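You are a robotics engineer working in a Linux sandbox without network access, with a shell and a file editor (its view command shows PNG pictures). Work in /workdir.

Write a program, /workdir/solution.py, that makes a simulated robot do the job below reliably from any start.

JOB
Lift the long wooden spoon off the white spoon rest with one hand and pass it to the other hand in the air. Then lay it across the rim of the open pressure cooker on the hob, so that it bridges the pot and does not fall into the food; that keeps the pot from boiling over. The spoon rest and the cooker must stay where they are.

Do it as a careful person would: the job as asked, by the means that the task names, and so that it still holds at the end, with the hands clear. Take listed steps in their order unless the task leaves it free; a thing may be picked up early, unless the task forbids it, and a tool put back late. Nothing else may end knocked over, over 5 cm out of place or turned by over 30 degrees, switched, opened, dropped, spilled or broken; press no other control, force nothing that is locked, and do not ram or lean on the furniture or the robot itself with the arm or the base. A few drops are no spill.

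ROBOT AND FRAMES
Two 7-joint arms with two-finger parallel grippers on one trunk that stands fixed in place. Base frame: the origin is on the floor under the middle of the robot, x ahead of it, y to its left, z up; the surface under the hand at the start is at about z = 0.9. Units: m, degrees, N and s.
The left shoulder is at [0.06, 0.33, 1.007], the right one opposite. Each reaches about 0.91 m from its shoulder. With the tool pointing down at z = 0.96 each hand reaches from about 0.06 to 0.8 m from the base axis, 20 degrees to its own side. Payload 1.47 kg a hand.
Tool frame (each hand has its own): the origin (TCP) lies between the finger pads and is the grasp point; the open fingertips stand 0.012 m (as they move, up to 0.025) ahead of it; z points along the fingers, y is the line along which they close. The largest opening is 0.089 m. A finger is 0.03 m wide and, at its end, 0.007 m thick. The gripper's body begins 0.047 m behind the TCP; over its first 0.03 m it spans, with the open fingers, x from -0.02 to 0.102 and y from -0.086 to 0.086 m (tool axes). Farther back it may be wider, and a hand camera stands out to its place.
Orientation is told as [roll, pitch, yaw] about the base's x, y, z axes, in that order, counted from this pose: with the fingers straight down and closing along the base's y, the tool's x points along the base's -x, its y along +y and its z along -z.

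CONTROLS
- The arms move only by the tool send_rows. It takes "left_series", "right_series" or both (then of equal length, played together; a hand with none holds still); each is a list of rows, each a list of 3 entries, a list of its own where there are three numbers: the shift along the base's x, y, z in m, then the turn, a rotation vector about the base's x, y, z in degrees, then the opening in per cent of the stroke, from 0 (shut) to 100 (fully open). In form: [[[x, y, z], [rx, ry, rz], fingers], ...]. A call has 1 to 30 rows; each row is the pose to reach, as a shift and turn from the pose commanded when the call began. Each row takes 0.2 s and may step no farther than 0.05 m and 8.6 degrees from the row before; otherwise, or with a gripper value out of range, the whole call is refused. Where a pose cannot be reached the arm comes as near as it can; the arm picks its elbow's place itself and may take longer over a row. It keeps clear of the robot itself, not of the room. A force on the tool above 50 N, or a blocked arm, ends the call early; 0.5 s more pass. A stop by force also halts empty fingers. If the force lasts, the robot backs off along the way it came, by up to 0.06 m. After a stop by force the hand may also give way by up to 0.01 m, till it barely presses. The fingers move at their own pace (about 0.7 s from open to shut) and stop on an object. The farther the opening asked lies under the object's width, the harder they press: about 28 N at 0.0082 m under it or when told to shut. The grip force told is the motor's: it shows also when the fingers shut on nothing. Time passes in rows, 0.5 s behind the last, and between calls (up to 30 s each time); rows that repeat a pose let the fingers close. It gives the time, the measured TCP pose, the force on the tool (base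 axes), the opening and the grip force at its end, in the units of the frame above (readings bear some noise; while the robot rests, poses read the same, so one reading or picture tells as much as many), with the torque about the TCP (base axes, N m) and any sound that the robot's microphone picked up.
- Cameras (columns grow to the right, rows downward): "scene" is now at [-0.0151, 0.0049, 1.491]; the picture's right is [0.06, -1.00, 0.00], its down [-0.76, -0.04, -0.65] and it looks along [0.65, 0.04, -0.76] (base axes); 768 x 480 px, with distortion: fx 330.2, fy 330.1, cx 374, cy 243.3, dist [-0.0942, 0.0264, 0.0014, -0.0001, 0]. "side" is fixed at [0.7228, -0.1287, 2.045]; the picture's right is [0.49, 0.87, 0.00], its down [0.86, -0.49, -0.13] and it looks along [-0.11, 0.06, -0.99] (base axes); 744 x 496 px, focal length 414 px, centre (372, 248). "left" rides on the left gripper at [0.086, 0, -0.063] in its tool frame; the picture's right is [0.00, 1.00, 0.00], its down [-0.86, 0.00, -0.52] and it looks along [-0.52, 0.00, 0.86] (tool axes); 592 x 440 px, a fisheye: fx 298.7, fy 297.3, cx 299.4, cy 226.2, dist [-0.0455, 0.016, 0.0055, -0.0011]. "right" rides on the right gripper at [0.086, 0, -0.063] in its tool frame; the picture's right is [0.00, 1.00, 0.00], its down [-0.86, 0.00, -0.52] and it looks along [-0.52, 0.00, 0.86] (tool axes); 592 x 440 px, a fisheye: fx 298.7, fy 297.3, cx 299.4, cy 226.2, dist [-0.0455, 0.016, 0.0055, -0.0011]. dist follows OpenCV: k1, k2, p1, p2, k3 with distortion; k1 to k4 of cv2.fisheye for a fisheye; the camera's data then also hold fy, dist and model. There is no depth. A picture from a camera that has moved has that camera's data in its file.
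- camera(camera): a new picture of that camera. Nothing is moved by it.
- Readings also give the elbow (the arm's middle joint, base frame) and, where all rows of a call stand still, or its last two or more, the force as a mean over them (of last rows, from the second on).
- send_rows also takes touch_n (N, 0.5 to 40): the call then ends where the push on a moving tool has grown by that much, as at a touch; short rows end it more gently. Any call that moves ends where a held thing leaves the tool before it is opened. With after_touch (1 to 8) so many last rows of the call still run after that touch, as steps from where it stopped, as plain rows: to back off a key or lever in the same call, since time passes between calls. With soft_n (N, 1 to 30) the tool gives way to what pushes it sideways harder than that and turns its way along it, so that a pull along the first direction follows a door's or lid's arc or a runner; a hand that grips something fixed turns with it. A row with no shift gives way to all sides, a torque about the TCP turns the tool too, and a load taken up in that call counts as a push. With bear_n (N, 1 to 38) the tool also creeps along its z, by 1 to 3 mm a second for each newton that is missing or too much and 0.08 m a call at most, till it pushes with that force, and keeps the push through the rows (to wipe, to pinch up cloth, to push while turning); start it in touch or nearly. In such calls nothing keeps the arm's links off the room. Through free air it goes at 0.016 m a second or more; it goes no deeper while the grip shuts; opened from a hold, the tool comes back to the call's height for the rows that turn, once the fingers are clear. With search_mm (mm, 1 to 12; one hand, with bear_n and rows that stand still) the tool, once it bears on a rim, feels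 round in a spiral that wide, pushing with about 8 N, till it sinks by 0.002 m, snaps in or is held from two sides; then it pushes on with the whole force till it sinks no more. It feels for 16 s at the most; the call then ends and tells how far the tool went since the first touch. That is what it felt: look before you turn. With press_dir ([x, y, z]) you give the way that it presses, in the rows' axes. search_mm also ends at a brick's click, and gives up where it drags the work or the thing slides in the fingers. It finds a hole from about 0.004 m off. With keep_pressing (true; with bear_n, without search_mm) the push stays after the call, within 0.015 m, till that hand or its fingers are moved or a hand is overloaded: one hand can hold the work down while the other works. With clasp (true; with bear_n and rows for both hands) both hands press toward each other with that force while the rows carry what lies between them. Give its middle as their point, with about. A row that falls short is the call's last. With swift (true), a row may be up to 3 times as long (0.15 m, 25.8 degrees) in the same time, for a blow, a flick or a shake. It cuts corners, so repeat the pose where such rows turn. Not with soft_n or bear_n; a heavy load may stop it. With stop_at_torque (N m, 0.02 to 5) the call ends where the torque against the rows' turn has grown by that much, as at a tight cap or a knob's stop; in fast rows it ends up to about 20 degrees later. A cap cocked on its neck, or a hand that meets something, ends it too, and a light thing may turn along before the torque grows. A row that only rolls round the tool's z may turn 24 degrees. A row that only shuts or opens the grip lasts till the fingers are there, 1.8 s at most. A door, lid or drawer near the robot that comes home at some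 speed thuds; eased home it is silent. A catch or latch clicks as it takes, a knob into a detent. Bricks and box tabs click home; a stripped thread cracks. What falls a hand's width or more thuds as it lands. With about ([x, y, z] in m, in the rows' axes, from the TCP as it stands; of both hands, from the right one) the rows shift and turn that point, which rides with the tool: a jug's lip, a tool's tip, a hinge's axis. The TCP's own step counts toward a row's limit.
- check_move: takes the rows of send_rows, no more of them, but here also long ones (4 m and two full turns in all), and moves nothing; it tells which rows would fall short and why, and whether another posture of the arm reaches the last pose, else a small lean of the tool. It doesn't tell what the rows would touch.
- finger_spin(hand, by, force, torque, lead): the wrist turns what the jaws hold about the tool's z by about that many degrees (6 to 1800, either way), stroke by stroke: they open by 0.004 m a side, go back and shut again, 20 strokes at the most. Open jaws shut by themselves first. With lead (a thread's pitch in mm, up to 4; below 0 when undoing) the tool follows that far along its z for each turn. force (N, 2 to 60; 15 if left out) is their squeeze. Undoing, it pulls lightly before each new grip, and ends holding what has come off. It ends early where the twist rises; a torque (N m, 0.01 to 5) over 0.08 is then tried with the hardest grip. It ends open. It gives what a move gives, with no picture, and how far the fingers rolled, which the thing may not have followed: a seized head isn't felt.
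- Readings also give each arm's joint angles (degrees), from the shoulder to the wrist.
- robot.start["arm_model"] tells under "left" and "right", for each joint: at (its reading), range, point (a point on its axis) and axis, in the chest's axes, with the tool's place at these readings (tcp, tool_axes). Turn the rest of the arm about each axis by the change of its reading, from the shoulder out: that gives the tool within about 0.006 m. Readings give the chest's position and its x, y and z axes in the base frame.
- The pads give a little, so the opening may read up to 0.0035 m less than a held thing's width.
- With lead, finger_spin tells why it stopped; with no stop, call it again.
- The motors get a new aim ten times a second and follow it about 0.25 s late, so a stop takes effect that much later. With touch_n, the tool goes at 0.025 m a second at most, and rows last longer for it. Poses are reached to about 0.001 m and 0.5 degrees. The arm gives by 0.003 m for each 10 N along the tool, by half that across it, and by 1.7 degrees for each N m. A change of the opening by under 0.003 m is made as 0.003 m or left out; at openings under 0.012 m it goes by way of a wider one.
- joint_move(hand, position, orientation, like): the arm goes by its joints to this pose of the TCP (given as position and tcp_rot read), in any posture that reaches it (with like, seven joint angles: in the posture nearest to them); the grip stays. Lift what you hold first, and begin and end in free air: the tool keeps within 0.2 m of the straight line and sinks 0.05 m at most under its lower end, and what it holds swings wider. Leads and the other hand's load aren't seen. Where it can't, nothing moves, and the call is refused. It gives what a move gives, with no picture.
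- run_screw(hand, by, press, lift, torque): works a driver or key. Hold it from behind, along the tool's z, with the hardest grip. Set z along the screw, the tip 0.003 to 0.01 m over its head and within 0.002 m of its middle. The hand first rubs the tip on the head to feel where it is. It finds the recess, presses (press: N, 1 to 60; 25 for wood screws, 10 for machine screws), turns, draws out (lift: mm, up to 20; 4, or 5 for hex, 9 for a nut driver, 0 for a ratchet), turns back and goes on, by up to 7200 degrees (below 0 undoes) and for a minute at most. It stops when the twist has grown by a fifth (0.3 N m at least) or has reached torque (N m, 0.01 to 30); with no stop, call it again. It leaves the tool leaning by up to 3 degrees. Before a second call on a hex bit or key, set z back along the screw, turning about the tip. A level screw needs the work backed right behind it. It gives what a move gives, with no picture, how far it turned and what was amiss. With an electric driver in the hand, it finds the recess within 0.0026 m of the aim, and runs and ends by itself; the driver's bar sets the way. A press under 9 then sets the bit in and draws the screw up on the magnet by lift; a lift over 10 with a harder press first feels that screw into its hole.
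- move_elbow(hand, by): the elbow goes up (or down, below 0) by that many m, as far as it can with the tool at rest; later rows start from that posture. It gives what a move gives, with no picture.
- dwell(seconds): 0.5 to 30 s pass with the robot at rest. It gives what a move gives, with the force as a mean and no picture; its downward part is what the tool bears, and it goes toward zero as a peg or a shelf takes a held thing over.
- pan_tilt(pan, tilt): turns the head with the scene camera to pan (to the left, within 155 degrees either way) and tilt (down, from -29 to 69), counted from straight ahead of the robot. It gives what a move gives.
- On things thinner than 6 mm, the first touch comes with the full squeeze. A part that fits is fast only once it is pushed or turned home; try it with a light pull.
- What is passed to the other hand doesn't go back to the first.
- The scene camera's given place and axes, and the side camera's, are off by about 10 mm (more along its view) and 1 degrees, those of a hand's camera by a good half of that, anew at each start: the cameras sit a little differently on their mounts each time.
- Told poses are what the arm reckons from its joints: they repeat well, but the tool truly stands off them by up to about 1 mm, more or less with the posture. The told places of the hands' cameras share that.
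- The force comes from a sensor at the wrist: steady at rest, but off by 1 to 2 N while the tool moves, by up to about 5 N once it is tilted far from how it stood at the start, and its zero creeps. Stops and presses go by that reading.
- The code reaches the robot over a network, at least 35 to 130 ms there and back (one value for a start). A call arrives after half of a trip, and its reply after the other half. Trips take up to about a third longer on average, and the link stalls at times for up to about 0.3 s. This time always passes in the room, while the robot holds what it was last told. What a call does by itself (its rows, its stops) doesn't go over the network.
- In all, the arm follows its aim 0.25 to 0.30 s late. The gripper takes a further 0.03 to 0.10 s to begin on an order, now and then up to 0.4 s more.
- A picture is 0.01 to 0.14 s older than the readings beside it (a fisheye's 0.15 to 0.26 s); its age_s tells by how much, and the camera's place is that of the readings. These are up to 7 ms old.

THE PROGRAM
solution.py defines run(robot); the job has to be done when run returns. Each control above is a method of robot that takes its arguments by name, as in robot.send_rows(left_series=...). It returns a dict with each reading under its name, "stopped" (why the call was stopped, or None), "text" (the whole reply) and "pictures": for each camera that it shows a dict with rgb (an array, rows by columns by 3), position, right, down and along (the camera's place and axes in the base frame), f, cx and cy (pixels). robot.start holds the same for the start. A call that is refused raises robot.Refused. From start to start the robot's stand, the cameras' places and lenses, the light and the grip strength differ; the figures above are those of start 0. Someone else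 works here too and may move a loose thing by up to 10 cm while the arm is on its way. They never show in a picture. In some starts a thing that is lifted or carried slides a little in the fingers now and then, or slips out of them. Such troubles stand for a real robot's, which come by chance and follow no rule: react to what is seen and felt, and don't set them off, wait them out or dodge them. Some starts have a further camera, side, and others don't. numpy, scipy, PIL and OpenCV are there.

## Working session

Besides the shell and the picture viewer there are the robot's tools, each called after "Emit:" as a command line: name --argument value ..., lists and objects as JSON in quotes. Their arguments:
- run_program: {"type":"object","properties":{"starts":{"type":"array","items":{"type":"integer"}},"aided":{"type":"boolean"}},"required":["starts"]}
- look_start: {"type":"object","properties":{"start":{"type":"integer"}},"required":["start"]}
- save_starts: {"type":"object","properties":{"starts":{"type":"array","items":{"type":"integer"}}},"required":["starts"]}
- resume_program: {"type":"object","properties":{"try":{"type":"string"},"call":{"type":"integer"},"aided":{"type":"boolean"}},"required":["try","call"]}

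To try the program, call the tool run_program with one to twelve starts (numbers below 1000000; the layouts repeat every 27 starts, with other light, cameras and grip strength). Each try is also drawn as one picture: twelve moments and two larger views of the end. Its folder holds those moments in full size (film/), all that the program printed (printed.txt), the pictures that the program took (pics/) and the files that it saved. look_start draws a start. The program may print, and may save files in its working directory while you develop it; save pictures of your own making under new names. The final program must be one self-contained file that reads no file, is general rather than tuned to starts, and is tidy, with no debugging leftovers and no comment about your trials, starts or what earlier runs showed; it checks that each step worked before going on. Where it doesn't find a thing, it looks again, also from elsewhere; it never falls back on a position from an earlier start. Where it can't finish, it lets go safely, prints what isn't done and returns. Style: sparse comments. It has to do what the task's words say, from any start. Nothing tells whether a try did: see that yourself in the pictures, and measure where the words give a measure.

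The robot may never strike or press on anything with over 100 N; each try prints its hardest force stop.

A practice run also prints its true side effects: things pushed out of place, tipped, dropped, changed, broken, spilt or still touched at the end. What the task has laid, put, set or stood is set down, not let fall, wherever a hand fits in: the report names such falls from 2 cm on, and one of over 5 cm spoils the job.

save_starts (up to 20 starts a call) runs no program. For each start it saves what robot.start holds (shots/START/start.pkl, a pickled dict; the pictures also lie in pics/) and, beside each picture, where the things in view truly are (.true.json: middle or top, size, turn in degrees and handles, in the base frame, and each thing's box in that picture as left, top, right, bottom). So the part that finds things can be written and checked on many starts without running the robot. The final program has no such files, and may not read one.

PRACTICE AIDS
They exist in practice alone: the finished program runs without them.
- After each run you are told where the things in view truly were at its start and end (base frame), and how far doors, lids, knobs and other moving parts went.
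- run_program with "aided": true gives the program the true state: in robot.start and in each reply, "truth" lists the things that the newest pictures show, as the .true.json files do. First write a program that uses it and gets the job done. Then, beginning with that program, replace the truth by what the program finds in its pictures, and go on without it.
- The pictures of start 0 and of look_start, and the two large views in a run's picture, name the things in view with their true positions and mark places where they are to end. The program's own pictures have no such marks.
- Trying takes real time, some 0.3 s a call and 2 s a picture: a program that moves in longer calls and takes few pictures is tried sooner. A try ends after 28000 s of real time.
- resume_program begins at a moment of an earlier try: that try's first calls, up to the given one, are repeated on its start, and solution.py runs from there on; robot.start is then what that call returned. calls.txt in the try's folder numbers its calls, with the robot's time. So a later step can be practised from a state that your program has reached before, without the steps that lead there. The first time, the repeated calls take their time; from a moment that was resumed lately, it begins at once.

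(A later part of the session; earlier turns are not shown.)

View /workdir/v/m1.png

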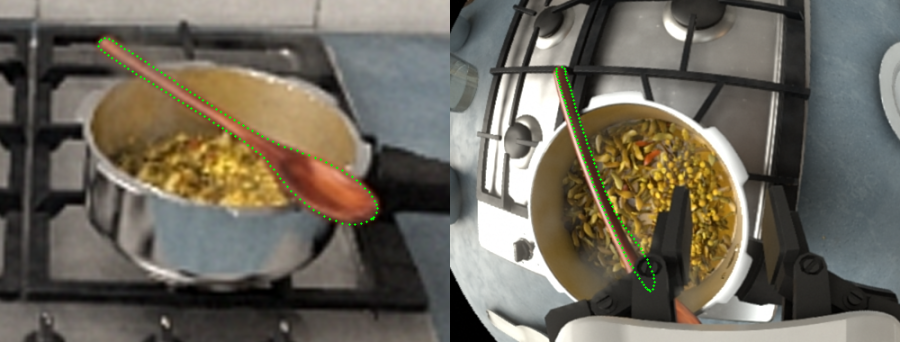

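```bash
cd /workdir; ls; cat build.sh; wc -l core.py; cat core.py
```

```text
E.pkl
__pycache__
ba.py
build.sh
core.py
devtail.py
explore0.py
explore1.py
faults.py
fitfinger.py
fitmodel.py
fitspoon.py
head.py
kin.py
lg.sh
m1.png
mkfault.py
mont.py
motion.py
ov.py
pics
runs
shots
solution.py
start0
summ.py
t_body.py
t_find.py
t_held.py
t_start.py
v
vision.py
cd /workdir; cat vision.py motion.py > core.py; cat core.py devtail.py > solution.py; python -m py_compile solution.py
877 core.py
"""Lift the wooden spoon with the left hand, pass it to the right, lay it across the cooker."""
from collections import namedtuple
from itertools import product

import cv2
import numpy as np
from scipy.interpolate import PchipInterpolator
from scipy.ndimage import gaussian_filter1d, map_coordinates
from scipy.spatial.transform import Rotation

UP = np.array([0.0, 0.0, 1.0])
COUNTER_Z = 0.9
CELL = 0.004

SHOULDERS = {"left": np.array([0.06, 0.33, 1.007]), "right": np.array([0.06, -0.33, 1.007])}
# Azimuths that the camera's side of a hand can face within the wrist's range.
FACING = {"left": (-190, 158), "right": (-135, 192)}
OPEN, NARROW, SHUT = 40, 25, 0

# Spoon frame: origin at the handle's end, x toward the bowl, z out of the bowl.
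SPOON_LENGTH = 0.306
HANDLE_RADIUS = 0.007
NECK_X = 0.167  # Gripped beyond this, the flat neck rolls over in the jaws.
# Cross-sections in mm: x, half width, height of the widest line, thickness over and under it.
SPOON_SECTIONS = np.array([
    [0, 0.5, 0, 0.5, 0.5], [2, 4.7, 0, 4, 4], [7, 6.5, 0, 5.8, 6], [40, 6.7, 0, 5.8, 6],
    [90, 5.9, 0.5, 5.5, 5.4], [150, 5.3, 1.5, 5.3, 5], [180, 6.6, 3, 5.2, 5], [200, 10.1, 4, 4, 6.2],
    [220, 17, 5, 2.4, 9.4], [240, 23.3, 5.2, 1.4, 12.8], [262, 25.5, 5.2, 0.8, 15], [284, 22.4, 5.2, 0.8, 13.5],
    [298, 15, 5.2, 0.8, 9], [304, 7.8, 5.2, 0.8, 4], [306, 0.5, 5.2, 0.5, 0.5]])

RIM_RADIUS = 0.096
RIM_OVER_COUNTER = 0.135
CLEAR_Z = COUNTER_Z + RIM_OVER_COUNTER + 0.065

# Edges of a finger's outline in mm, tool frame, y from the pad's face: from, to, outward.
FINGER_EDGES = np.array([
    [[15, 2.8, 23.5], [15, 6.8, 23.5], [1, 0, 1]],
    [[11, 0, 23], [-11, 0, 23], [0, -1, 0]],
    [[-14.5, 0, 19], [-14.5, 0, -6], [0, -1, 0]],
    [[15, 7.4, 22], [15, 7.4, 10], [0, 1, 0]],
    [[7.5, 14.1, 11], [7.5, 14.1, -1], [0, 1, 0]]])

Pose = namedtuple("Pose", "p R")
Grasp = namedtuple("Grasp", "x side lean")


class Fit(namedtuple("Fit", "pose matched shown")):
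    """A fitted pose and, per view, the shares of the outline that match and that are in the picture."""

    @property
    def quality(self):
        return self.matched.sum() / max(self.shown.sum(), 0.3)

    @property
    def score(self):
        return 2 * self.matched.sum() - self.shown.sum()


class Trouble(Exception):
    pass


def turn(rotvec):
    return Rotation.from_rotvec(rotvec).as_matrix()


def unit(v):
    return v / np.maximum(np.linalg.norm(v, axis=-1, keepdims=True), 1e-12)


def heading(azimuth):
    return np.array([np.cos(np.radians(azimuth)), np.sin(np.radians(azimuth)), 0.0])


def azimuth_of(v):
    return np.degrees(np.arctan2(v[1], v[0]))


def compose(a, b):
    return Pose(a.p + a.R @ b.p, a.R @ b.R)


def inverse(a):
    return Pose(-a.R.T @ a.p, a.R.T)


def shifted(a, by):
    return Pose(a.p + by, a.R)


def turned(a, rotvec, about):
    rotation = turn(rotvec)
    return Pose(about + rotation @ (a.p - about), rotation @ a.R)


def along(spoon, x):
    return spoon.p + x * spoon.R[:, 0]


def level_spoon(middle, azimuth, roll=0.0):
    return Pose(middle - heading(azimuth) * SPOON_LENGTH / 2, turn(UP * np.radians(azimuth)) @ turn([roll, 0, 0]))


# ---------------------------------------------------------------- seeing

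class View:
    """A picture, its camera (corrected by the mount's error) and its colour cues."""

    def __init__(self, picture, mount=np.zeros(6), blocks=()):
        self.blocks = blocks
        axes = np.column_stack([picture["right"], picture["down"], picture["along"]])
        self.told = Pose(np.asarray(picture["position"], float), axes)
        self.camera = self.mounted(mount)
        self.focal = np.array([picture["f"], picture.get("fy", picture["f"])])
        self.centre = np.array([picture["cx"], picture["cy"]])
        self.dist = np.asarray(picture.get("dist", np.zeros(5)), float)
        self.fisheye = picture.get("model") == "fisheye"
        r, g, b = cv2.split(cv2.GaussianBlur(np.asarray(picture["rgb"], np.float32), (0, 0), 0.7))
        light = r + g + b + 30
        self.cues = {
            "wood": np.clip((r - 1.6 * g + 0.6 * b) / light / 0.2, 0, 1.3),
            "yellow": np.clip((np.minimum(r, g) - b - 0.3 * abs(r - g)) / light / 0.16, 0, 1.3),
            "dark": 1 - np.sqrt(light / 200)}

    def mounted(self, mount):
        return compose(self.told, Pose(mount[:3], turn(mount[3:6])))

    def project(self, points, camera=None):
        camera = camera or self.camera
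        x, y, z = np.moveaxis((points - camera.p) @ camera.R, -1, 0)
        k = self.dist
        if self.fisheye:
            r = np.hypot(x, y) + 1e-12
            t = np.minimum(np.arctan2(r, z), 1.6)
            s = t * np.polyval([k[3], k[2], k[1], k[0], 1], t * t) / r
            u, v = s * x, s * y
        else:
            z = np.maximum(z, 0.4 * np.hypot(x, y) + 1e-9)
            x, y = x / z, y / z
            q = x * x + y * y
            s = np.polyval([k[4], k[1], k[0], 1], q)
            u = s * x + 2 * k[2] * x * y + k[3] * (q + 2 * x * x)
            v = s * y + 2 * k[3] * x * y + k[2] * (q + 2 * y * y)
        return np.stack([u, v], -1) * self.focal + self.centre

    def shows(self, pixels):
        inside = np.all((pixels > 3) & (pixels < np.array(self.cues["dark"].shape[::-1]) - 4), -1)
        if self.fisheye:
            inside &= np.linalg.norm((pixels - self.centre) / self.focal, axis=-1) < 0.97
        return inside

    def hides(self, points):
        """Which points lie behind one of the blocks (frame, low corner, high corner)."""
        hidden = np.zeros(len(points), bool)
        for frame, low, high in self.blocks:
            eye = (self.camera.p - frame.p) @ frame.R
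            rays = (points - self.camera.p) @ frame.R + 1e-12
            a, b = (low - eye) / rays, (high - eye) / rays
            hidden |= np.maximum(np.minimum(a, b).max(1), 0) < np.minimum(np.maximum(a, b).min(1), 1)
        return hidden

    def sample(self, cue, pixels):
        return map_coordinates(self.cues[cue], [pixels[..., 1], pixels[..., 0]], order=1, mode="nearest")

    def edges(self, cue, points, outward, reach, camera=None):
        """Where the cue drops across a model's outline: pixels, their normals, found, shown."""
        pixels = self.project(points, camera)
        step = self.project(points + 1e-4 * outward, camera) - pixels
        normals = unit(step)
        span = np.clip(np.linalg.norm(step, axis=1) * reach / 1e-4, 2.5, 60)
        offsets = np.arange(-np.ceil(span.max()) - 3, span.max() + 3.5, 0.5)
        profile = self.sample(cue, pixels[:, None] + offsets[:, None] * normals[:, None])
        drop = -2 * gaussian_filter1d(profile, 2.0, axis=1, order=1)
        near = np.clip(1.5 - (offsets / span[:, None]) ** 2, 0, None) * (abs(offsets) <= span[:, None])
        rows = np.arange(len(points))
        best = np.clip(np.argmax(drop * near, 1), 1, len(offsets) - 2)
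        a, b, c = (drop[rows, best + i] for i in (-1, 0, 1))
        offset = offsets[best] + 0.5 * np.clip((a - c) / np.minimum(2 * (a - 2 * b + c), -1e-9), -1, 1)
        shown = self.shows(pixels) & ~self.hides(points)
        return pixels + offset[:, None] * normals, normals, shown & (b > 0.05), shown

    def top_view(self, cue, z):
        """The cue laid onto a level plane, and the plane's points."""
        xs, ys = np.arange(0.1, 1.1, CELL), np.arange(-0.75, 0.75, CELL)
        points = np.stack(np.meshgrid(xs, ys, [z], indexing="ij"), -1)[:, :, 0]
        pixels = self.project(points)
        return (np.minimum(self.sample(cue, pixels), 1) * self.shows(pixels)).astype(np.float32), points


def gripper_blocks(tool, opening):
    """Boxes for a gripper's body, fingers and knuckles."""
    y = opening / 2
    corners = np.array([[[-0.024, 0, -0.2], [0.024, 0.045, -0.046]],
                        [[-0.015, y, -0.012], [0.015, y + 0.007, 0.024]],
                        [[-0.008, y + 0.005, -0.046], [0.008, y + 0.025, 0.005]]])
    return [(tool, *(box * [1, side, 1])) for box in corners for side in (1, -1)]


def calibrate(view, tool, opening):
    """The error of a hand camera's mount, from where it shows its own fingers; None if unclear."""
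    share = np.linspace(0, 1, 8)[:, None]
    points, outward = [], []
    for side in ([1, 1, 1], [1, -1, 1]):
        for start, end, out in FINGER_EDGES:
            line = tool.p + (((start + share * (end - start)) / 1000 + [0, opening / 2, 0]) * side) @ tool.R.T
            normal = unit(np.cross(line - view.camera.p, line[-1] - line[0]))
            points.append(line)
            outward.append(normal * np.sign(normal @ tool.R @ (out * side))[:, None])
    points, outward = np.concatenate(points), np.concatenate(outward)

    across, depth = np.arange(-0.02, 0.0201, 0.001), np.arange(-0.027, 0.0271, 0.003)
    shifts = np.stack(np.meshgrid(across, across, depth), -1).reshape(-1, 3)
    moved = points[1::3] - (shifts @ view.told.R.T)[:, None]
    inner, outer = (view.sample("dark", view.project(moved + d * outward[1::3], view.told)) for d in (-0.001, 0.001))
    mount = np.r_[shifts[np.argmax(np.minimum(inner - outer, 0.5).mean(1))], 0, 0, 0, 0]

    spread = np.array([0.006, 0.006, 0.009, 0.006, 0.006, 0.006, 1.0])
    for reach in (0.002, 0.001, 0.001):
        pixels, normals, found, _ = view.edges("dark", points, outward, reach, view.mounted(mount))

        def misses(m):
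            return ((view.project(points, view.mounted(m)) - pixels) * normals).sum(1)[found] + m[6]

        mount = refine(misses, mount, spread, 1.0, 1.0)
    return mount if (abs(misses(mount)) < 1).sum() > 0.75 * len(points) else None


def refine(misses, values, spread, outlier, noise):
    """Robust least squares; spread tells how far from zero each value is expected."""
    for _ in range(4):
        now = misses(values)
        slopes = np.column_stack([(misses(values + 1e-3 * d) - now) / 1e-3 for d in np.diag(spread)])
        weighted = slopes.T / (1 + (now / outlier) ** 2) / noise ** 2
        values = values - spread * np.linalg.solve(
            weighted @ slopes + np.eye(len(values)), weighted @ now + values / spread)
    return values


def fit_outline(views, cue, outline, place, spread, reach):
    """Fit place(values) to the edges in all views; each view may be blurred and a little off."""
    count = len(spread)
    spread = np.r_[spread, [0.4, 1.2, 1.2] * len(views)]
    values = np.zeros(len(spread))
    for reach in np.geomspace(reach, 0.002, 6):
        pose, seen = place(values[:count]), []
        for view in views:
            points, outward = outline(pose.R.T @ (view.camera.p - pose.p))
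            seen.append((points, *view.edges(cue, pose.p + points @ pose.R.T, outward @ pose.R.T, reach)))

        def misses(v):
            at = place(v[:count])
            return [((view.project(at.p + points @ at.R.T) + own[1:] - pixels) * normals).sum(1)[found] + own[0]
                    for view, own, (points, pixels, normals, found, _) in zip(views, v[count:].reshape(-1, 3), seen)]

        values = refine(lambda v: np.concatenate(misses(v)), values, spread, 500 * reach, 3.0)
    matched = np.array([(abs(m) < 1.8).sum() / max(len(s[0]), 1) for m, s in zip(misses(values), seen)])
    return Fit(place(values[:count]), matched, np.array([s[-1].mean() for s in seen]))


def spoon_surface():
    ends = 1 - np.cos(np.linspace(0, np.pi / 2, 9))
    x = np.r_[10 * ends[::2], np.linspace(15, 275, 53), 306 - 26 * ends[::-1]]
    width, waist, over, under = PchipInterpolator(SPOON_SECTIONS[:, 0], SPOON_SECTIONS[:, 1:])(x).T[:, :, None]
    angle = np.linspace(0, 2 * np.pi, 32, endpoint=False)
    z = waist + np.where(np.sin(angle) > 0, over, under) * np.sin(angle)
    points = np.stack([x[:, None] + 0 * z, width * np.cos(angle), z], -1) / 1000
    return points, unit(np.cross(np.roll(points, -1, 1) - np.roll(points, 1, 1), np.gradient(points, axis=0)))


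SPOON_POINTS, SPOON_NORMALS = spoon_surface()


def spoon_outline(eye):
    """Points and normals of the spoon's surface where it turns away from the eye."""
    facing = ((SPOON_POINTS - eye) * SPOON_NORMALS).sum(-1)
    following = np.roll(facing, -1, 1)
    edge = facing * following < 0
    share = (facing[edge] / (facing[edge] - following[edge]))[:, None]
    points, normals = ((1 - share) * a[edge] + share * np.roll(a, -1, 1)[edge] for a in (SPOON_POINTS, SPOON_NORMALS))
    return points, unit(normals)


def rim_outline(_eye):
    outward = np.array([heading(a) for a in range(0, 360, 3)])
    return RIM_RADIUS * outward, outward


def fit_spoon(views, guess, spread, reach, pivot=SPOON_LENGTH / 2, across=None):
    """Spread: shifts along, across and over the spoon, then turns about these axes at the pivot."""
    axis, centre = guess.R[:, 0], along(guess, pivot)
    across = unit(np.cross(UP, axis)) if across is None else across
    frame = np.column_stack([axis, across, np.cross(axis, across)])

    def place(v):
        return shifted(turned(guess, frame @ v[3:], centre), frame @ v[:3])

    return fit_outline(views, "wood", spoon_outline, place, spread, reach)


def fit_rim(views, guess, spread, reach):
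    return fit_outline(views, "yellow", rim_outline, lambda v: Pose(guess + v, np.eye(3)), spread, reach)


def best_places(view, cue, z, stencils, count):
    """The places on a level plane where a stencil fits best, with that stencil's index."""
    plan, points = view.top_view(cue, z)
    scores = np.array([cv2.filter2D(plan, -1, s, borderType=cv2.BORDER_CONSTANT) for s in stencils])
    top = scores.max(0)
    for _ in range(count):
        cell = np.unravel_index(np.argmax(top), top.shape)
        if top[cell] > 0.1:
            yield points[cell], int(np.argmax(scores[:, cell[0], cell[1]]))
        top[np.linalg.norm(points - points[cell], axis=-1) < 0.05] = 0


def stencil(inside, around):
    return (inside / inside.sum() - around / around.sum()).astype(np.float32)


def spoon_stencil(azimuth):
    x, y = np.tensordot(turn(UP * np.radians(azimuth))[:2, :2].T, np.mgrid[-44:45, -44:45] * CELL, 1)
    width = np.interp(x + SPOON_LENGTH / 2, *(SPOON_SECTIONS[1:-1, :2].T / 1000))
    outside = np.maximum(abs(y) - width, abs(x) - SPOON_LENGTH / 2)
    return stencil((outside < 0) / np.sqrt(width), (outside > 0.005) & (outside < 0.018))


def find_spoon(view):
    """The best fit of the spoon anywhere in a picture, or None."""
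    azimuths = range(0, 360, 5)
    stencils = [spoon_stencil(a) for a in azimuths]
    heights = COUNTER_Z + 0.012 + np.linspace(0, RIM_OVER_COUNTER, 4)
    places = [place for z in heights for place in best_places(view, "wood", z, stencils, 2)]
< truncated lines 368-607 >
...             return
            except Trouble as trouble:
                if not attempts_left:
                    raise
                print(f"Trying again: {trouble}.")
                self.withdraw()

    def views_around(self):
        """Pictures from every camera, then from the head turned other ways."""
        for camera in ("scene", "side", "left", "right"):
            if camera in self.robot.start["pictures"]:
                yield self.rig.look(camera)
        for pan, tilt in ((25, 50), (-25, 50), (0, 42)):
            self.robot.pan_tilt(pan=pan, tilt=tilt)
            yield self.rig.look("scene")

    def search(self, name, find):
        for view in self.views_around():
            found = find(view)
            if found is not None:
                return found
        for hand, y in (("left", 0.2), ("right", -0.15)):
            for x in (0.45, 0.7):
                spot = np.array([x, y, COUNTER_Z])
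                self.rig.move(**{hand: within_reach(hand, looking_at(spot, 0, 40, 0.4))})
                found = find(self.rig.look(hand))
                if found is not None:
                    break
            self.rig.move(**{hand: PARKED[hand]})
            if found is not None:
                return found
        raise Trouble(f"the {name} is nowhere to be seen")

    def survey(self):
        """Find spoon and cooker, calibrate the hand cameras over the counter, measure the rim."""
        rig = self.rig
        rig.move(**{hand: Pose(pose.p, rig.tool(hand).R) for hand, pose in PARKED.items()})
        rig.move(**PARKED)
        self.rim = self.search("cooker", lambda view: find_rim(view, COUNTER_Z + RIM_OVER_COUNTER))
        self.spoon = self.search("spoon", find_spoon).pose

        middle = along(self.spoon, SPOON_LENGTH / 2)
        for ahead, height in ((0.02, 0.15), (0.06, 0.13), (-0.03, 0.13), (0.1, 0.15), (-0.07, 0.15)):
            spot = np.array([middle[0] + ahead, middle[1], COUNTER_Z + height])
            rig.move(left=Pose(spot + [0, 0.1, 0], tool_axes(heading(90), 0)),
                     right=Pose(spot - [0, 0.3, 0], tool_axes(heading(90), 35)))
            for hand in sorted(set(PARKED) - set(rig.mounts)):
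                mount = calibrate(View(rig.picture(hand)), rig.tool(hand), rig.width(hand))
                if mount is not None:
                    rig.mounts[hand] = mount
            if len(rig.mounts) == 2:
                break

        for azimuth, lean, distance in ((30, 55, 0.27), (10, 45, 0.23), (45, 50, 0.3)):
            rig.move(right=within_reach("right", looking_at(self.rim, azimuth, lean, distance)))
            rim = find_rim(rig.look("right"), self.rim[2])
            if rim is not None:
                self.rim, self.surveyed = rim, True
                return
        raise Trouble("the cooker's rim cannot be measured")

    def choose_grasp(self, hand, spoon, view=None):
        """The best grasp that is in reach and clear of the cooker."""
        options = PICKING[hand]

        def clutter(option):
            grasp = grasp_pose(spoon, *option, depth=0)
            tips = np.mgrid[-0.015:0.015:5j, -0.024:0.024:4j, 0:1].reshape(3, -1).T
            return np.mean(view.sample("dark", view.project(grasp.p + tips @ grasp.R.T)) > -0.1) > 0.2

        grasps = {o: grasp_pose(spoon, *o) for o in options}
        usable = [o for o, g in grasps.items() if in_reach(hand, shifted(g, 0.035 * UP)) and clears_cooker(g, self.rim)]
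        if view is None:
            return (usable or options)[0]
        if not usable:
            raise Trouble(f"the {hand} hand cannot get at the spoon")
        return min(usable, key=clutter)

    def go_over(self, hand, goal):
        """Move an empty hand; a far way leads over the cooker's height."""
        tool = self.rig.tool(hand)
        shift, yaw, _ = self.rig.way(hand, goal)
        if np.hypot(*shift[:2]) > 0.12 or abs(yaw[2]) > 0.6:
            for pose in (tool, goal):
                if pose.p[2] < CLEAR_Z - 0.01:
                    self.rig.move(**{hand: shifted(pose, UP * (CLEAR_Z - pose.p[2]))})
        self.rig.move(**{hand: goal})

    def inspect(self, hand):
        """Measure the lying spoon from close by; gives the view and the grasp to use."""
        _, side, _ = self.choose_grasp(hand, self.spoon)
        for distance in (0.27, 0.36, 0.3):
            middle = along(self.spoon, SPOON_LENGTH / 2)
            if hand == "left":
                goal = looking_at(along(self.spoon, 0.12), azimuth_of(side * self.spoon.R[:, 0]), 5, distance)
            else:
                outward = azimuth_of(middle - SHOULDERS[hand])
                goal = looking_at(middle - 0.06 * heading(outward), outward, 35, distance + 0.04)
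            self.go_over(hand, within_reach(hand, goal))
            view = self.rig.look(hand)
            fit = find_spoon(view)
            if fit:
                self.spoon = fit.pose
                if fit.shown[0] > 0.8:
                    return view, self.choose_grasp(hand, self.spoon, view)
        raise Trouble("the spoon is not where it was seen")

    def pick(self, hand):
        rig = self.rig
        if self.spoon is None:
            self.spoon = self.search("spoon", find_spoon).pose
        overview, option = self.inspect(hand)
        for height in np.linspace(0.055, 0.09, 6):
            grasp = grasp_pose(self.spoon, *option)
            self.go_over(hand, shifted(grasp, height * UP))
            fit = fit_spoon([overview, rig.look(hand)], self.spoon, [0.015, 0.01, 0.015, 0.15, 0.05, 0.05], 0.012)
            if np.any(fit.matched < 0.65 * np.maximum(fit.shown, 0.4)):
                overview, option = self.inspect(hand)
                continue
            sunk = COUNTER_Z + HANDLE_RADIUS - along(fit.pose, option.x)[2]
            self.spoon, aimed = shifted(fit.pose, max(sunk, 0) * UP), grasp
            grasp = grasp_pose(self.spoon, *option)
            if np.hypot(*(grasp.p - aimed.p)[:2]) < 0.012:
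                break
        else:
            raise Trouble("the hand could not be lined up with the spoon")

        for opening in (OPEN, NARROW):
            rig.fingers[hand] = opening
            rig.move_exactly(hand, shifted(grasp, 0.035 * UP), 0.01)
            if rig.feel(hand, grasp, 2.5):
                rig.move(**{hand: shifted(rig.tool(hand), 0.0015 * UP)})
            if grip_of(compose(inverse(rig.tool(hand)), self.spoon))[1] < deepest_hold(option.lean):
                break
        else:
            raise Trouble("the fingers met something above the handle")
        rig.grip(hand, SHUT)
        if not 0.009 < rig.width(hand) < 0.018:
            rig.grip(hand, OPEN)
            raise Trouble("the fingers did not close on the handle")
        self.take_as_held(hand, self.spoon)
        self.picked_at, self.spoon = self.spoon, None
        rig.move(0.012, **{hand: shifted(rig.tool(hand), 0.07 * UP)})

    def take_as_held(self, hand, spoon):
        """Note the spoon's pose in the tool's frame, centred by the jaws."""
        held = compose(inverse(self.rig.tool(hand)), spoon)
        point, axis = along(held, grip_of(held)[0]), held.R[:, 0]
        self.held = shifted(turned(held, np.cross(axis, unit(axis * [1, 0, 1])), point), point * [0, -1, 0])

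    def measure_held(self, hand, views):
        """See how the spoon sits in the fingers now; gives its pose."""
        best = fit_held(views, self.rig.tool(hand), self.held)
        if best.quality < 0.55:
            raise Trouble(f"the spoon is not seen in the {hand} hand")
        self.take_as_held(hand, best.pose)
        return best.pose

    def present(self):
        """Hold the spoon level over the counter, beyond the rest, and measure it from aside."""
        x, y, z = along(self.picked_at, SPOON_LENGTH / 2)
        middle = np.array([max(0.38, min(x + 0.08, self.rim[0] - 0.24)), np.clip(y, 0.05, 0.15), z + 0.09])
        watching = shifted(grasp_pose(level_spoon(middle, -90), *TAKING), [-0.12, -0.1, 0.09])
        for _ in range(3):
            self.rig.move(0.03, left=carrying(self.held, middle, -90), right=watching)
            spoon = self.measure_held("left", [self.rig.look("left"), self.rig.look("right")])
            if abs(spoon.R[2, 0]) < 0.1:
                break
        return spoon

    def hand_over(self):
        rig = self.rig
        spoon = self.present()
        clear_of_left = grip_of(self.held)[0] + 0.12 - 0.13 * min(self.held.R[2, 0], 0.2)
        taking = TAKING._replace(x=max(TAKING.x, clear_of_left))
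        if taking.x > NECK_X:
            self.put_down("left")
            raise Trouble("the left hand left no room on the handle")
        rig.move_exactly("right", backed_off(grasp_pose(spoon, *taking), 0.055))
        fit = fit_spoon([rig.look("right")], spoon, [0.005, 0.003, 0.001, 0.01, 0.008, 0.01], 0.008)
        if fit.quality < 0.7:
            raise Trouble("the spoon moved in the left hand")
        rig.move_exactly("right", grasp_pose(fit.pose, *taking), 0.014)
        rig.grip("right", SHUT)
        fit = fit_spoon([rig.look("right")], fit.pose, [0.002, 0.003, 0.005, 0.01, 0.02, 0.01], 0.004)
        depth = grip_of(compose(inverse(rig.tool("right")), fit.pose))[1]
        if rig.holds("left") and not (0.009 < rig.width("right") < 0.02 and depth < 0.02):
            raise Trouble("the right fingers did not close well on the handle")
        rig.grip("left", OPEN)
        if not rig.holds("right"):
            raise Trouble("the spoon was lost between the hands")
        self.take_as_held("right", fit.pose)
        self.passed = True
        rig.move(0.02, left=shifted(rig.tool("left"), 0.1 * UP - 0.1 * spoon.R[:, 0]))

    def laying_pose(self):
        """The tool pose that rests the held spoon on a diameter of the rim."""
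        side = np.sign(self.held.R[0, 0])
        lean = side * np.arcsin(self.held.R[2, 0])
        outward = azimuth_of(self.rim - SHOULDERS["right"])
        for nearer, more in ((0, 0), (0.012, 0), (0.012, 0.1), (0.02, 0.2), (0.02, 0.35), (0.02, 0.5)):
            for facing in (outward + 20, outward + 10, outward):
                middle = self.rim + HANDLE_RADIUS * UP - nearer * heading(facing)
                tool = carrying(self.held, middle, facing if side > 0 else facing + 180)
                about = along(compose(tool, self.held), grip_of(self.held)[0])
                tool = turned(tool, (np.clip(lean + more, -0.1, 0.9) - lean) * tool.R[:, 1], about)
                if in_reach("right", shifted(tool, 0.035 * UP)):
                    return tool
        raise Trouble("the cooker is out of reach")

    def hovering(self, tool, gap):
        """That pose, raised till the spoon's lower end clears the rim's height by the gap."""
        spoon = compose(tool, self.held)
        lowest = min(spoon.p[2], along(spoon, SPOON_LENGTH)[2]) - HANDLE_RADIUS
        return shifted(tool, (self.rim[2] + gap - lowest) * UP)

    def watch_cooker(self):
        """Pictures from both hands, with the rim measured anew."""
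        views = [self.rig.look("left"), self.rig.look("right")]
        fit = fit_rim(views, self.rim, [0.02, 0.02, 0.002], 0.012)
        for view in views[::-1]:
            if fit.quality < 0.5:
                guess = find_rim(view, self.rim[2])
                fit = fit if guess is None else fit_rim(views, guess, [0.02, 0.02, 0.005], 0.012)
        if fit.quality < 0.5:
            raise Trouble("the cooker's rim is not seen")
        self.rim = fit.pose.p
        return views

    def lay(self):
        rig = self.rig
        raised = self.hovering(rig.tool("right"), 0.04)
        if raised.p[2] > rig.tool("right").p[2]:
            rig.move(0.02, right=raised)
        watching = within_reach("left", looking_at(self.rim, 128, -35, 0.42))
        rig.move(0.03, right=self.hovering(self.laying_pose(), 0.035), left=watching)
        for _ in range(4):
            self.measure_held("right", self.watch_cooker())
            goal = self.laying_pose()
            shift, yaw, tilt = rig.way("right", goal)
            if np.hypot(*shift[:2]) < 0.01 and np.linalg.norm(yaw + tilt) < 0.1:
                break
            rig.move(0.015, right=self.hovering(goal, 0.035))
        rig.move_exactly("right", self.hovering(goal, 0.012), 0.01)

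        for force in (2, 5, 9):
            rig.feel("right", shifted(goal, -0.006 * UP), force)
            spoon = self.measure_held("right", self.watch_cooker())
            gaps = rim_gaps(spoon, self.rim)
            if gaps is None or gaps.max() < 0.005:
                break
        if gaps is None or gaps.max() > 0.018:
            raise Trouble("the spoon did not come to rest on both sides of the rim")

        rig.grip("right", OPEN)
        rig.move(0.012, right=shifted(backed_off(rig.tool("right"), 0.03), 0.025 * UP))
        rig.move(right=within_reach("right", looking_at(self.rim, facing_of("right", goal), 42, 0.27)))
        fit = fit_spoon(self.watch_cooker(), spoon, [0.02, 0.02, 0.01, 0.15, 0.1, 0.15], 0.02)
        gaps = rim_gaps(fit.pose, self.rim)
        if fit.quality < 0.6 or gaps is None or abs(gaps).max() > 0.012:
            raise Trouble("the spoon does not bridge the cooker")

    def put_down(self, hand):
        """Set the held spoon back where it was taken from."""
        rig = self.rig
        goal = carrying(self.held, along(self.picked_at, SPOON_LENGTH / 2), azimuth_of(self.picked_at.R[:, 0]))
        rig.move(**{other: pose for other, pose in PARKED.items() if other != hand})
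        self.go_over(hand, shifted(goal, 0.05 * UP))
        rig.feel(hand, shifted(goal, -0.015 * UP), 4)
        rig.grip(hand, OPEN)

    def withdraw(self):
        """Open and park the hands that need not hold the spoon."""
        rig = self.rig
        self.spoon = None
        keeper = "right" if self.passed else "left"
        idle = [hand for hand in PARKED if hand != keeper or not rig.holds(hand)]
        for hand in idle:
            if rig.fingers[hand] != OPEN:
                rig.grip(hand, OPEN)
            tool = rig.tool(hand)
            rise = CLEAR_Z - tool.p[2]
            if rise > 0:
                rig.travel({hand: backed_off(tool, min(rise / max(-tool.R[2, 2], 0.5), 0.25))}, 0.02)
        rig.travel({hand: PARKED[hand] for hand in idle}, 0.04)

    def clear_hands(self):
        self.withdraw()
        for hand in PARKED:
            if self.rig.holds(hand):
                self.put_down(hand)
                self.withdraw()


def run(robot):
    job = Job(robot)
    try:
        job.work()
        print("Done: the spoon was passed from hand to hand and bridges the cooker.")
    except (Trouble, robot.Refused) as trouble:
        steps = "laying the spoon" if job.passed else "passing the spoon on and laying it"
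        print(f"Not done: {steps} across the cooker ({trouble}).")
    try:
        job.clear_hands()
    except (Trouble, robot.Refused) as trouble:
        print(f"Not done: taking the hands clear ({trouble}).")
```

```bash
cd /workdir; sed -n 360,612p core.py
```

```text
    return np.column_stack([facing, y, np.cross(facing, y)]) @ turn([0, np.radians(lean), 0])


def grasp_pose(spoon, x, side, lean, depth=0.008):
    """The tool round the handle at x, its camera toward the bowl (side 1) or the handle's end (-1)."""
    axes = tool_axes(side * spoon.R[:, 0], lean)
    return Pose(along(spoon, x) - depth * axes[:, 2], axes)


def backed_off(tool, by):
    return shifted(tool, -by * tool.R[:, 2])


def looking_at(point, azimuth, lean, distance):
    """The tool pose that shows a point in the hand's picture, clear of the fingers."""
    axes = tool_axes(heading(azimuth), lean)
    return Pose(point - axes @ (np.array([0.086, 0, -0.063]) + distance * np.array([-0.48, 0, 0.877])), axes)


def grip_of(held):
    """Where the tool's z crosses a held spoon: (x on the spoon, depth along the fingers)."""
    x = -held.p[0] / held.R[0, 0]
    return x, along(held, x)[2]


def fit_held(views, tool, held):
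    """Fit a spoon that may have slid, swung or rolled between the jaws."""
    changes = [(0, 0, 0), *(sign * np.array(change) for change in (
        (0.012, 0, 0), (0, 0.15, 0), (0.03, 0, 0), (0, 0.35, 0), (0, 0.6, 0), (0, 0.9, 0), (0, 0, 0.7)) for sign in (1, -1))]
    best = None
    for slide, swing, roll in changes * 2:
        pivot = grip_of(held)[0]
        spoon = compose(tool, compose(held, Pose(np.array([slide, 0, 0]), turn([roll, 0, 0]))))
        guess = turned(spoon, swing * tool.R[:, 1], along(spoon, pivot - slide))
        fit = fit_spoon(views, guess, [0.02, 0.0007, 0.004, 0.1, 0.2, 0.01], 0.015, pivot - slide, tool.R[:, 1])
        if best is None or fit.score > best.score + 0.05:
            best, held = fit, compose(inverse(tool), fit.pose) if fit.quality > 0.55 else held
        if best.quality > 0.85:
            break
    return best


def deepest_hold(lean):
    """The greatest depth along the fingers at which their pads still catch the handle."""
    return 0.022 + 0.013 * abs(np.tan(np.radians(lean)))


def facing_of(hand, tool):
    least = sum(FACING[hand]) / 2 - 180
    return (azimuth_of(np.cross(UP, tool.R[:, 1])) - least) % 360 + least


def in_reach(hand, tool):
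    wrist = tool.R.T @ (backed_off(tool, 0.247).p - SHOULDERS[hand])
    low, high = FACING[hand]
    return np.hypot(wrist[2], np.hypot(*wrist[:2]) - 0.076) < 0.63 and low <= facing_of(hand, tool) <= high


def within_reach(hand, tool):
    """The pose, drawn toward the shoulder and turned as far as the arm needs."""
    facing, (low, high) = facing_of(hand, tool), FACING[hand]
    tool = turned(tool, UP * np.radians(np.clip(facing, low + 1, high - 1) - facing), tool.p)
    for _ in range(40):
        if in_reach(hand, tool):
            break
        tool = shifted(tool, 0.01 * unit((SHOULDERS[hand] - tool.p) * [1, 1, 0]))
    return tool


def carrying(held, middle, azimuth):
    """The tool pose that puts a held spoon level, with its bowl as flat as a small roll allows."""
    roll = np.arctan2(-held.R[2, 1], -held.R[2, 2])
    roll -= np.clip((roll + np.pi / 2) % np.pi - np.pi / 2, -0.17, 0.17)
    return compose(level_spoon(middle, azimuth, roll), inverse(held))


def clears_cooker(tool, rim):
    fingers = np.mgrid[-0.015:0.015:3j, -0.03:0.03:3j, -0.02:0.024:3j]
    knuckles = np.mgrid[-0.02:0.02:3j, -0.07:0.07:7j, -0.07:-0.035:2j]
    body = np.mgrid[-0.04:0.105:7j, -0.03:0.03:3j, -0.15:-0.05:4j]
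    points = tool.p - rim + np.hstack([g.reshape(3, -1) for g in (fingers, knuckles, body)]).T @ tool.R.T
    return not np.any((abs(np.hypot(points[:, 0], points[:, 1]) - RIM_RADIUS - 0.004) < 0.02) & (points[:, 2] < 0.008))


def rim_gaps(spoon, rim):
    """How high the spoon is over the rim at both crossings; None unless it spans it with room to spare."""
    axis, offset = spoon.R[:, 0], rim - spoon.p
    level = np.hypot(*axis[:2])
    aside = np.cross(axis, offset)[2] / level
    if abs(aside) > RIM_RADIUS / 2:
        return None
    crossings = (offset[:2] @ axis[:2] / level + np.array([-1, 1]) * np.sqrt(RIM_RADIUS ** 2 - aside ** 2)) / level
    if crossings[0] < 0.025 or crossings[1] > SPOON_LENGTH - 0.025:
        return None
    return crossings * axis[2] - offset[2] - HANDLE_RADIUS


# ---------------------------------------------------------------- moving

class Rig:
    """The robot, with moves to absolute poses and calibrated views."""

    def __init__(self, robot):
        self.robot = robot
        self.state = robot.start
        self.fingers = {"left": OPEN, "right": OPEN}
        self.mounts = {}

    def tool(self, hand):
        rotation = Rotation.from_euler("xyz", self.state[f"{hand}_tcp_rot"], degrees=True).as_matrix()
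        return Pose(np.array(self.state[f"{hand}_position"]), rotation @ np.diag([-1.0, 1.0, -1.0]))

    def width(self, hand):
        return self.state[f"{hand}_grip_width"]

    def holds(self, hand):
        return self.fingers[hand] == SHUT and self.width(hand) > 0.006

    def picture(self, camera):
        return self.robot.camera(camera=camera)["pictures"][camera]

    def look(self, camera):
        blocks = [block for hand in self.fingers for block in gripper_blocks(self.tool(hand), self.width(hand))]
        return View(self.picture(camera), self.mounts.get(camera, np.zeros(6)), blocks)

    def send(self, rows, **options):
        try:
            self.state = self.robot.send_rows(**{f"{hand}_series": r for hand, r in rows.items()}, **options)
        except self.robot.Refused as refusal:
            raise Trouble(f"a move was refused: {refusal}") from refusal
        return self.state["stopped"]

    def grip(self, hand, opening):
        self.fingers[hand] = opening
        self.send({hand: [[[0, 0, 0], [0, 0, 0], opening]] * 2})

    def way(self, hand, goal):
        """The shift, the turn about z within the wrist's range and the remaining tilt to a goal."""
        start = self.tool(hand)
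        yaw = UP * np.radians(facing_of(hand, goal) - facing_of(hand, start))
        return goal.p - start.p, yaw, Rotation.from_matrix(turn(-yaw) @ goal.R @ start.R.T).as_rotvec()

    def travel(self, goals, step, **options):
        ways = {hand: self.way(hand, goal) for hand, goal in goals.items()}
        count = 1 + int(max(max(np.linalg.norm(shift) / step, np.linalg.norm(yaw + tilt) / np.radians(8))
                            for shift, yaw, tilt in ways.values()))
        holders = [hand for hand in self.fingers if self.holds(hand)]
        for first in range(0, count, 30):
            shares = np.arange(first, min(first + 30, count) + 1) / count
            rows = {}
            for hand, (shift, yaw, tilt) in ways.items():
                turns = Rotation.from_rotvec(np.outer(shares, yaw)) * Rotation.from_rotvec(np.outer(shares, tilt))
                rows[hand] = [[(shift * (share - shares[0])).tolist(), rotvec.tolist(), self.fingers[hand]]
                              for share, rotvec in zip(shares, (turns * turns[0].inv()).as_rotvec(degrees=True))][1:]
            stopped = self.send(rows, **options)
            if stopped:
                break
        if stopped and holders:
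            self.state = self.robot.dwell(seconds=0.5)
        for hand in holders:
            if not self.holds(hand):
                raise Trouble(f"the spoon slipped out of the {hand} hand")
        return stopped

    def move(self, step=0.035, **goals):
        stopped = self.travel(goals, step)
        if stopped:
            raise Trouble(stopped)

    def move_exactly(self, hand, goal, step=0.02):
        self.move(step, **{hand: goal})
        if np.linalg.norm(self.tool(hand).p - goal.p) > 0.005:
            raise Trouble(f"the {hand} hand fell short of its goal")

    def feel(self, hand, goal, force):
        """Creep toward a goal; tells whether something was touched."""
        return bool(self.travel({hand: goal}, 0.002, touch_n=force))


# ---------------------------------------------------------------- the job

PICKING = {"left": [Grasp(x, -1, -3) for x in (0.03, 0.02, 0.042)],
           "right": [Grasp(0.024, 1, 12), Grasp(0.11, 1, 24), Grasp(0.13, 1, 28), Grasp(0.155, 1, 32),
                     Grasp(0.155, -1, 32), Grasp(0.135, -1, 36), Grasp(0.155, 1, 42), Grasp(0.155, -1, 42)]}
TAKING = Grasp(x=0.155, side=-1, lean=38)
PARKED = {"left": Pose(np.array([0.38, 0.42, 1.2]), tool_axes(heading(90), 0)),
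          "right": Pose(np.array([0.38, -0.42, 1.2]), tool_axes(heading(60), 10))}


class Job:
    def __init__(self, robot):
        self.robot = robot
        self.rig = Rig(robot)
        self.rim = None
        self.spoon = None
        self.picked_at = None
        self.held = None
        self.surveyed = False
        self.passed = False

    def work(self):
        for attempts_left in reversed(range(10)):
            try:
                if not self.surveyed:
                    self.survey()
                if not self.passed:
                    if not self.rig.holds("left"):
                        self.pick("left")
                    self.hand_over()
                elif not self.rig.holds("right"):
                    self.pick("right")
                self.lay()
                return
            except Trouble as trouble:
                if not attempts_left:
                    raise
                print(f"Trying again: {trouble}.")
                self.withdraw()

    def views_around(self):
        """Pictures from every camera, then from the head turned other ways."""
        for camera in ("scene", "side", "left", "right"):
            if camera in self.robot.start["pictures"]:
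                yield self.rig.look(camera)
        for pan, tilt in ((25, 50), (-25, 50), (0, 42)):
            self.robot.pan_tilt(pan=pan, tilt=tilt)
            yield self.rig.look("scene")

    def search(self, name, find):
        for view in self.views_around():
            found = find(view)
            if found is not None:
                return found
        for hand, y in (("left", 0.2), ("right", -0.15)):
            for x in (0.45, 0.7):
                spot = np.array([x, y, COUNTER_Z])
                self.rig.move(**{hand: within_reach(hand, looking_at(spot, 0, 40, 0.4))})
                found = find(self.rig.look(hand))
                if found is not None:
                    break
            self.rig.move(**{hand: PARKED[hand]})
            if found is not None:
                return found
        raise Trouble(f"the {name} is nowhere to be seen")

    def survey(self):
        """Find spoon and cooker, calibrate the hand cameras over the counter, measure the rim."""
        rig = self.rig
        rig.move(**{hand: Pose(pose.p, rig.tool(hand).R) for hand, pose in PARKED.items()})
        rig.move(**PARKED)
        self.rim = self.search("cooker", lambda view: find_rim(view, COUNTER_Z + RIM_OVER_COUNTER))
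        self.spoon = self.search("spoon", find_spoon).pose
```

```bash
cd /workdir; cat devtail.py; cat faults.py; cat mkfault.py; cat lg.sh; cat ov.py; ls runs | tail -20
```

```text
# ======== development wrapper ========
import pickle as _pk, time as _tm, sys as _sy
np.set_printoptions(precision=4, suppress=True, linewidth=200)
def _log(*a): print(*a, file=open('log.txt', 'a'))
def _sp(p): return f"end {p.p} h {along(p,.072)} mid {along(p,.153)} rpy {Rotation.from_matrix(p.R).as_euler('xyz',degrees=True).round(1)}"
def _who(k=2):
    f=_sy._getframe(k);n=[]
    while f:
        if f.f_code.co_name in vars(Job): n.append(f.f_code.co_name)
        f=f.f_back
    return '<'.join(n[:2])
class _Proxy:
    def __init__(s, r): s._r=r; s.start=r.start; s.Refused=r.Refused; s.rec=[('start',{},dict(r.start))]; s.n=0; s.last=r.start
    def __getattr__(s, name):
        def call(**k):
            who=_who()
            k=_inject(s,name,k,who)
            r=getattr(s._r,name)(**k); s.n+=1; s.rec.append((name,k,dict(r)))
            if name!='camera':
                s.last=r
                t=[t for t in r.get('truth',[]) if t['name']=='wooden spoon']
                _log(s.n,who,name,r['time_s'],*[f"{h[0]} {r[h+'_position']} {r[h+'_tcp_rot']} F{r[h+'_ft_force']} q7 {r[h+'_joint angles'][6]} ez {r[h+'_elbow'][2]}" for h in('left','right') if h+'_series' in k],'w',r['left_grip_width'],r['right_grip_width'],(r['stopped'] or '')[:110],*[f'{a}={r[a]}' for a in r if 'sound' in a or 'hear' in a],*[f"T {x['centre']} {x['yaw']} {x['tilt']} {x['handles'][0]}" for x in t])
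            return r
        return call
def _inject(s,name,k,who): return k
def _wrap(name, fmt):
    f=globals()[name]
    def g(*a,**k):
        r=f(*a,**k)
        if _sy._getframe(1).f_code.co_name not in('find_spoon','find_rim','<listcomp>'): _log('     ',_who(),name,None if r is None else fmt(r))
        return r
    globals()[name]=g
_wrap('fit_spoon',lambda r:f"{_sp(r.pose)} {r.matched.round(2)} {r.shown.round(2)} q {r.quality:.2f}")
_wrap('find_spoon',lambda r:f"{_sp(r.pose)} {r.matched.round(2)} {r.shown.round(2)} q {r.quality:.2f}")
_wrap('fit_rim',lambda r:f"{r.pose.p} {r.matched.round(2)} {r.shown.round(2)} q {r.quality:.2f}")
_wrap('find_rim',str);_wrap('calibrate',str);_wrap('rim_gaps',str)
_run=run
def run(robot):
    p=_Proxy(robot)
    try: _run(p)
    finally: _pk.dump(p.rec,open('rec.pkl','wb'))

# ======== fault harness ========
_F={}
def _fault(s): return _CASES.get(tuple(s.start['left_position']),{})
def _inject(s,name,k,who):
    f=_fault(s)
    if 'drop' in f and name=='send_rows':
        hand,where,nth,share=f['drop'];key=hand+'_series'
        if who.startswith(where) and key in k and k[key][0][2]==0 and 0.006<s.last[hand+'_grip_width']<0.02:
            _F['n']=_F.get('n',0)+1
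            if _F['n']==nth:
                n=min(20,max(1,int(share*len(k[key]))))
                k={a:(r[:n]+[[r[n-1][0],r[n-1][1],(g if a==key else r[n-1][2])] for g in (25,25,25,0,0,0,0,0)]) for a,r in k.items() if a.endswith('series')}
                _log('FAULT drop')
    return k
_survey=Job.survey
def _sv(self):
    _survey(self);f=_fault(self.robot);rig=self.rig
    if 'move' in f:
        stale=self.spoon;dx,dy,a=f['move']
        self.pick('left')
        T=rig.tool('left');mid=along(compose(T,self.held),.153)
        rig.move(0.02,left=shifted(turned(T,UP*np.radians(a),mid),[dx,dy,0]))
        rig.feel('left',shifted(rig.tool('left'),-0.075*UP),2.5)
        rig.grip('left',OPEN);rig.move(left=shifted(rig.tool('left'),0.13*UP))
        self.spoon=stale;_log('FAULT moved')
    if 'rim' in f: self.rim=self.rim+f['rim']
Job.survey=_sv
_grip=Rig.grip
def _gr(self,hand,opening):
    f=_fault(self.robot).get('slide',{})
    if hand in f and opening==SHUT and hand not in _F:
        d,a=f[hand];T=self.tool(hand);c=T.p+0.008*T.R[:,2]
        self.move(0.005,**{hand:shifted(turned(T,np.radians(a)*T.R[:,1],c),[0,-d,0.002 if hand=='left' else 0])})
        _F[hand]=compose(inverse(T),self.tool(hand))
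    _grip(self,hand,opening)
Rig.grip=_gr
_take=Job.take_as_held
def _tk(self,hand,spoon):
    _take(self,hand,spoon)
    if _F.get(hand) is not None:
        self.held=compose(_F[hand],self.held);_F[hand]=None;_log('FAULT slide',hand)
Job.take_as_held=_tk
_lp=Job.laying_pose
def _lay(self):
    f=_fault(self.robot);keep=SHOULDERS['right']
    SHOULDERS['right']=keep-[f.get('far',0),0,0]
    try: return _lp(self)
    finally: SHOULDERS['right']=keep
Job.laying_pose=_lay
_run2=run
def run(robot):
    _F.clear();_run2(robot)
import sys,pickle,os
os.system('sh build.sh')
c=eval(sys.argv[1])
d={tuple(pickle.load(open(f'shots/{k}/start.pkl','rb'))['left_position']):v for k,v in c.items()}
open('solution.py','a').write(f"\n_CASES={d!r}\n"+open('faults.py').read())
# lg.sh run from count
sed -n "/FAULT/,\$p" runs/$1/log.txt | sed -n "$2,$3p" | sed -E 's/ h \[[^]]*\]//; s/ F\[[^]]*\] q7 [-0-9.]+ ez [0-9.]+//g; s/send_rows [0-9.]+//; s/\(.{4,5} hand\): the force.* T / T /; s/ +/ /g' | cut -c1-170
import pickle,cv2,numpy as np
from core import *
def load(run): return pickle.load(open(f'runs/{run}/rec.pkl','rb'))
def shots(run):
    out=[];state=None
    for i,(n,k,r) in enumerate(load(run)):
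        if n=='camera': out.append((i,k['camera'],r['pictures'][k['camera']],state))
        else: state=r
    return out
def toolof(state,hand):
    rotation = Rotation.from_euler("xyz", state[f"{hand}_tcp_rot"], degrees=True).as_matrix()
    return Pose(np.array(state[f"{hand}_position"]), rotation @ np.diag([-1.0, 1.0, -1.0]))
def mounts(sh):
    m={}
    for i,c,p,s in sh:
        if c in('left','right') and c not in m and s[c+'_position'][2]<1.1:
            r=calibrate(View(p),toolof(s,c),s[c+'_grip_width'])
            if r is not None: m[c]=r
    return m
def draw(pic,view,pose,S=2,outline=spoon_outline):
    im=cv2.resize(np.asarray(pic['rgb'],np.uint8)[:,:,::-1].copy(),None,fx=S,fy=S,interpolation=cv2.INTER_CUBIC)
    pts,_=outline(pose.R.T@(view.camera.p-pose.p))
    for u,v in view.project(pose.p+pts@pose.R.T): cv2.circle(im,(int((u+.5)*S),int((v+.5)*S)),1,(0,255,0),-1)
    return im
def view(shot,m):
    i,c,p,s=shot
    return View(p,m.get(c,np.zeros(6)),[b for h in('left','right') for b in gripper_blocks(toolof(s,h),s[h+'_grip_width'])])
np.set_printoptions(precision=4,suppress=True,linewidth=200)
def sp(p): return f"end {p.p} h {along(p,.072)} mid {along(p,.153)} rpy {Rotation.from_matrix(p.R).as_euler('xyz',degrees=True).round(1)}"
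009_start30
009_start31
010_start0
010_start1
010_start2
010_start3
010_start4
010_start5
011_start0
011_start1
011_start2
011_start3
011_start6
012_start0
012_start2
012_start3
012_start4
013_start0
013_start3
013_start6
```

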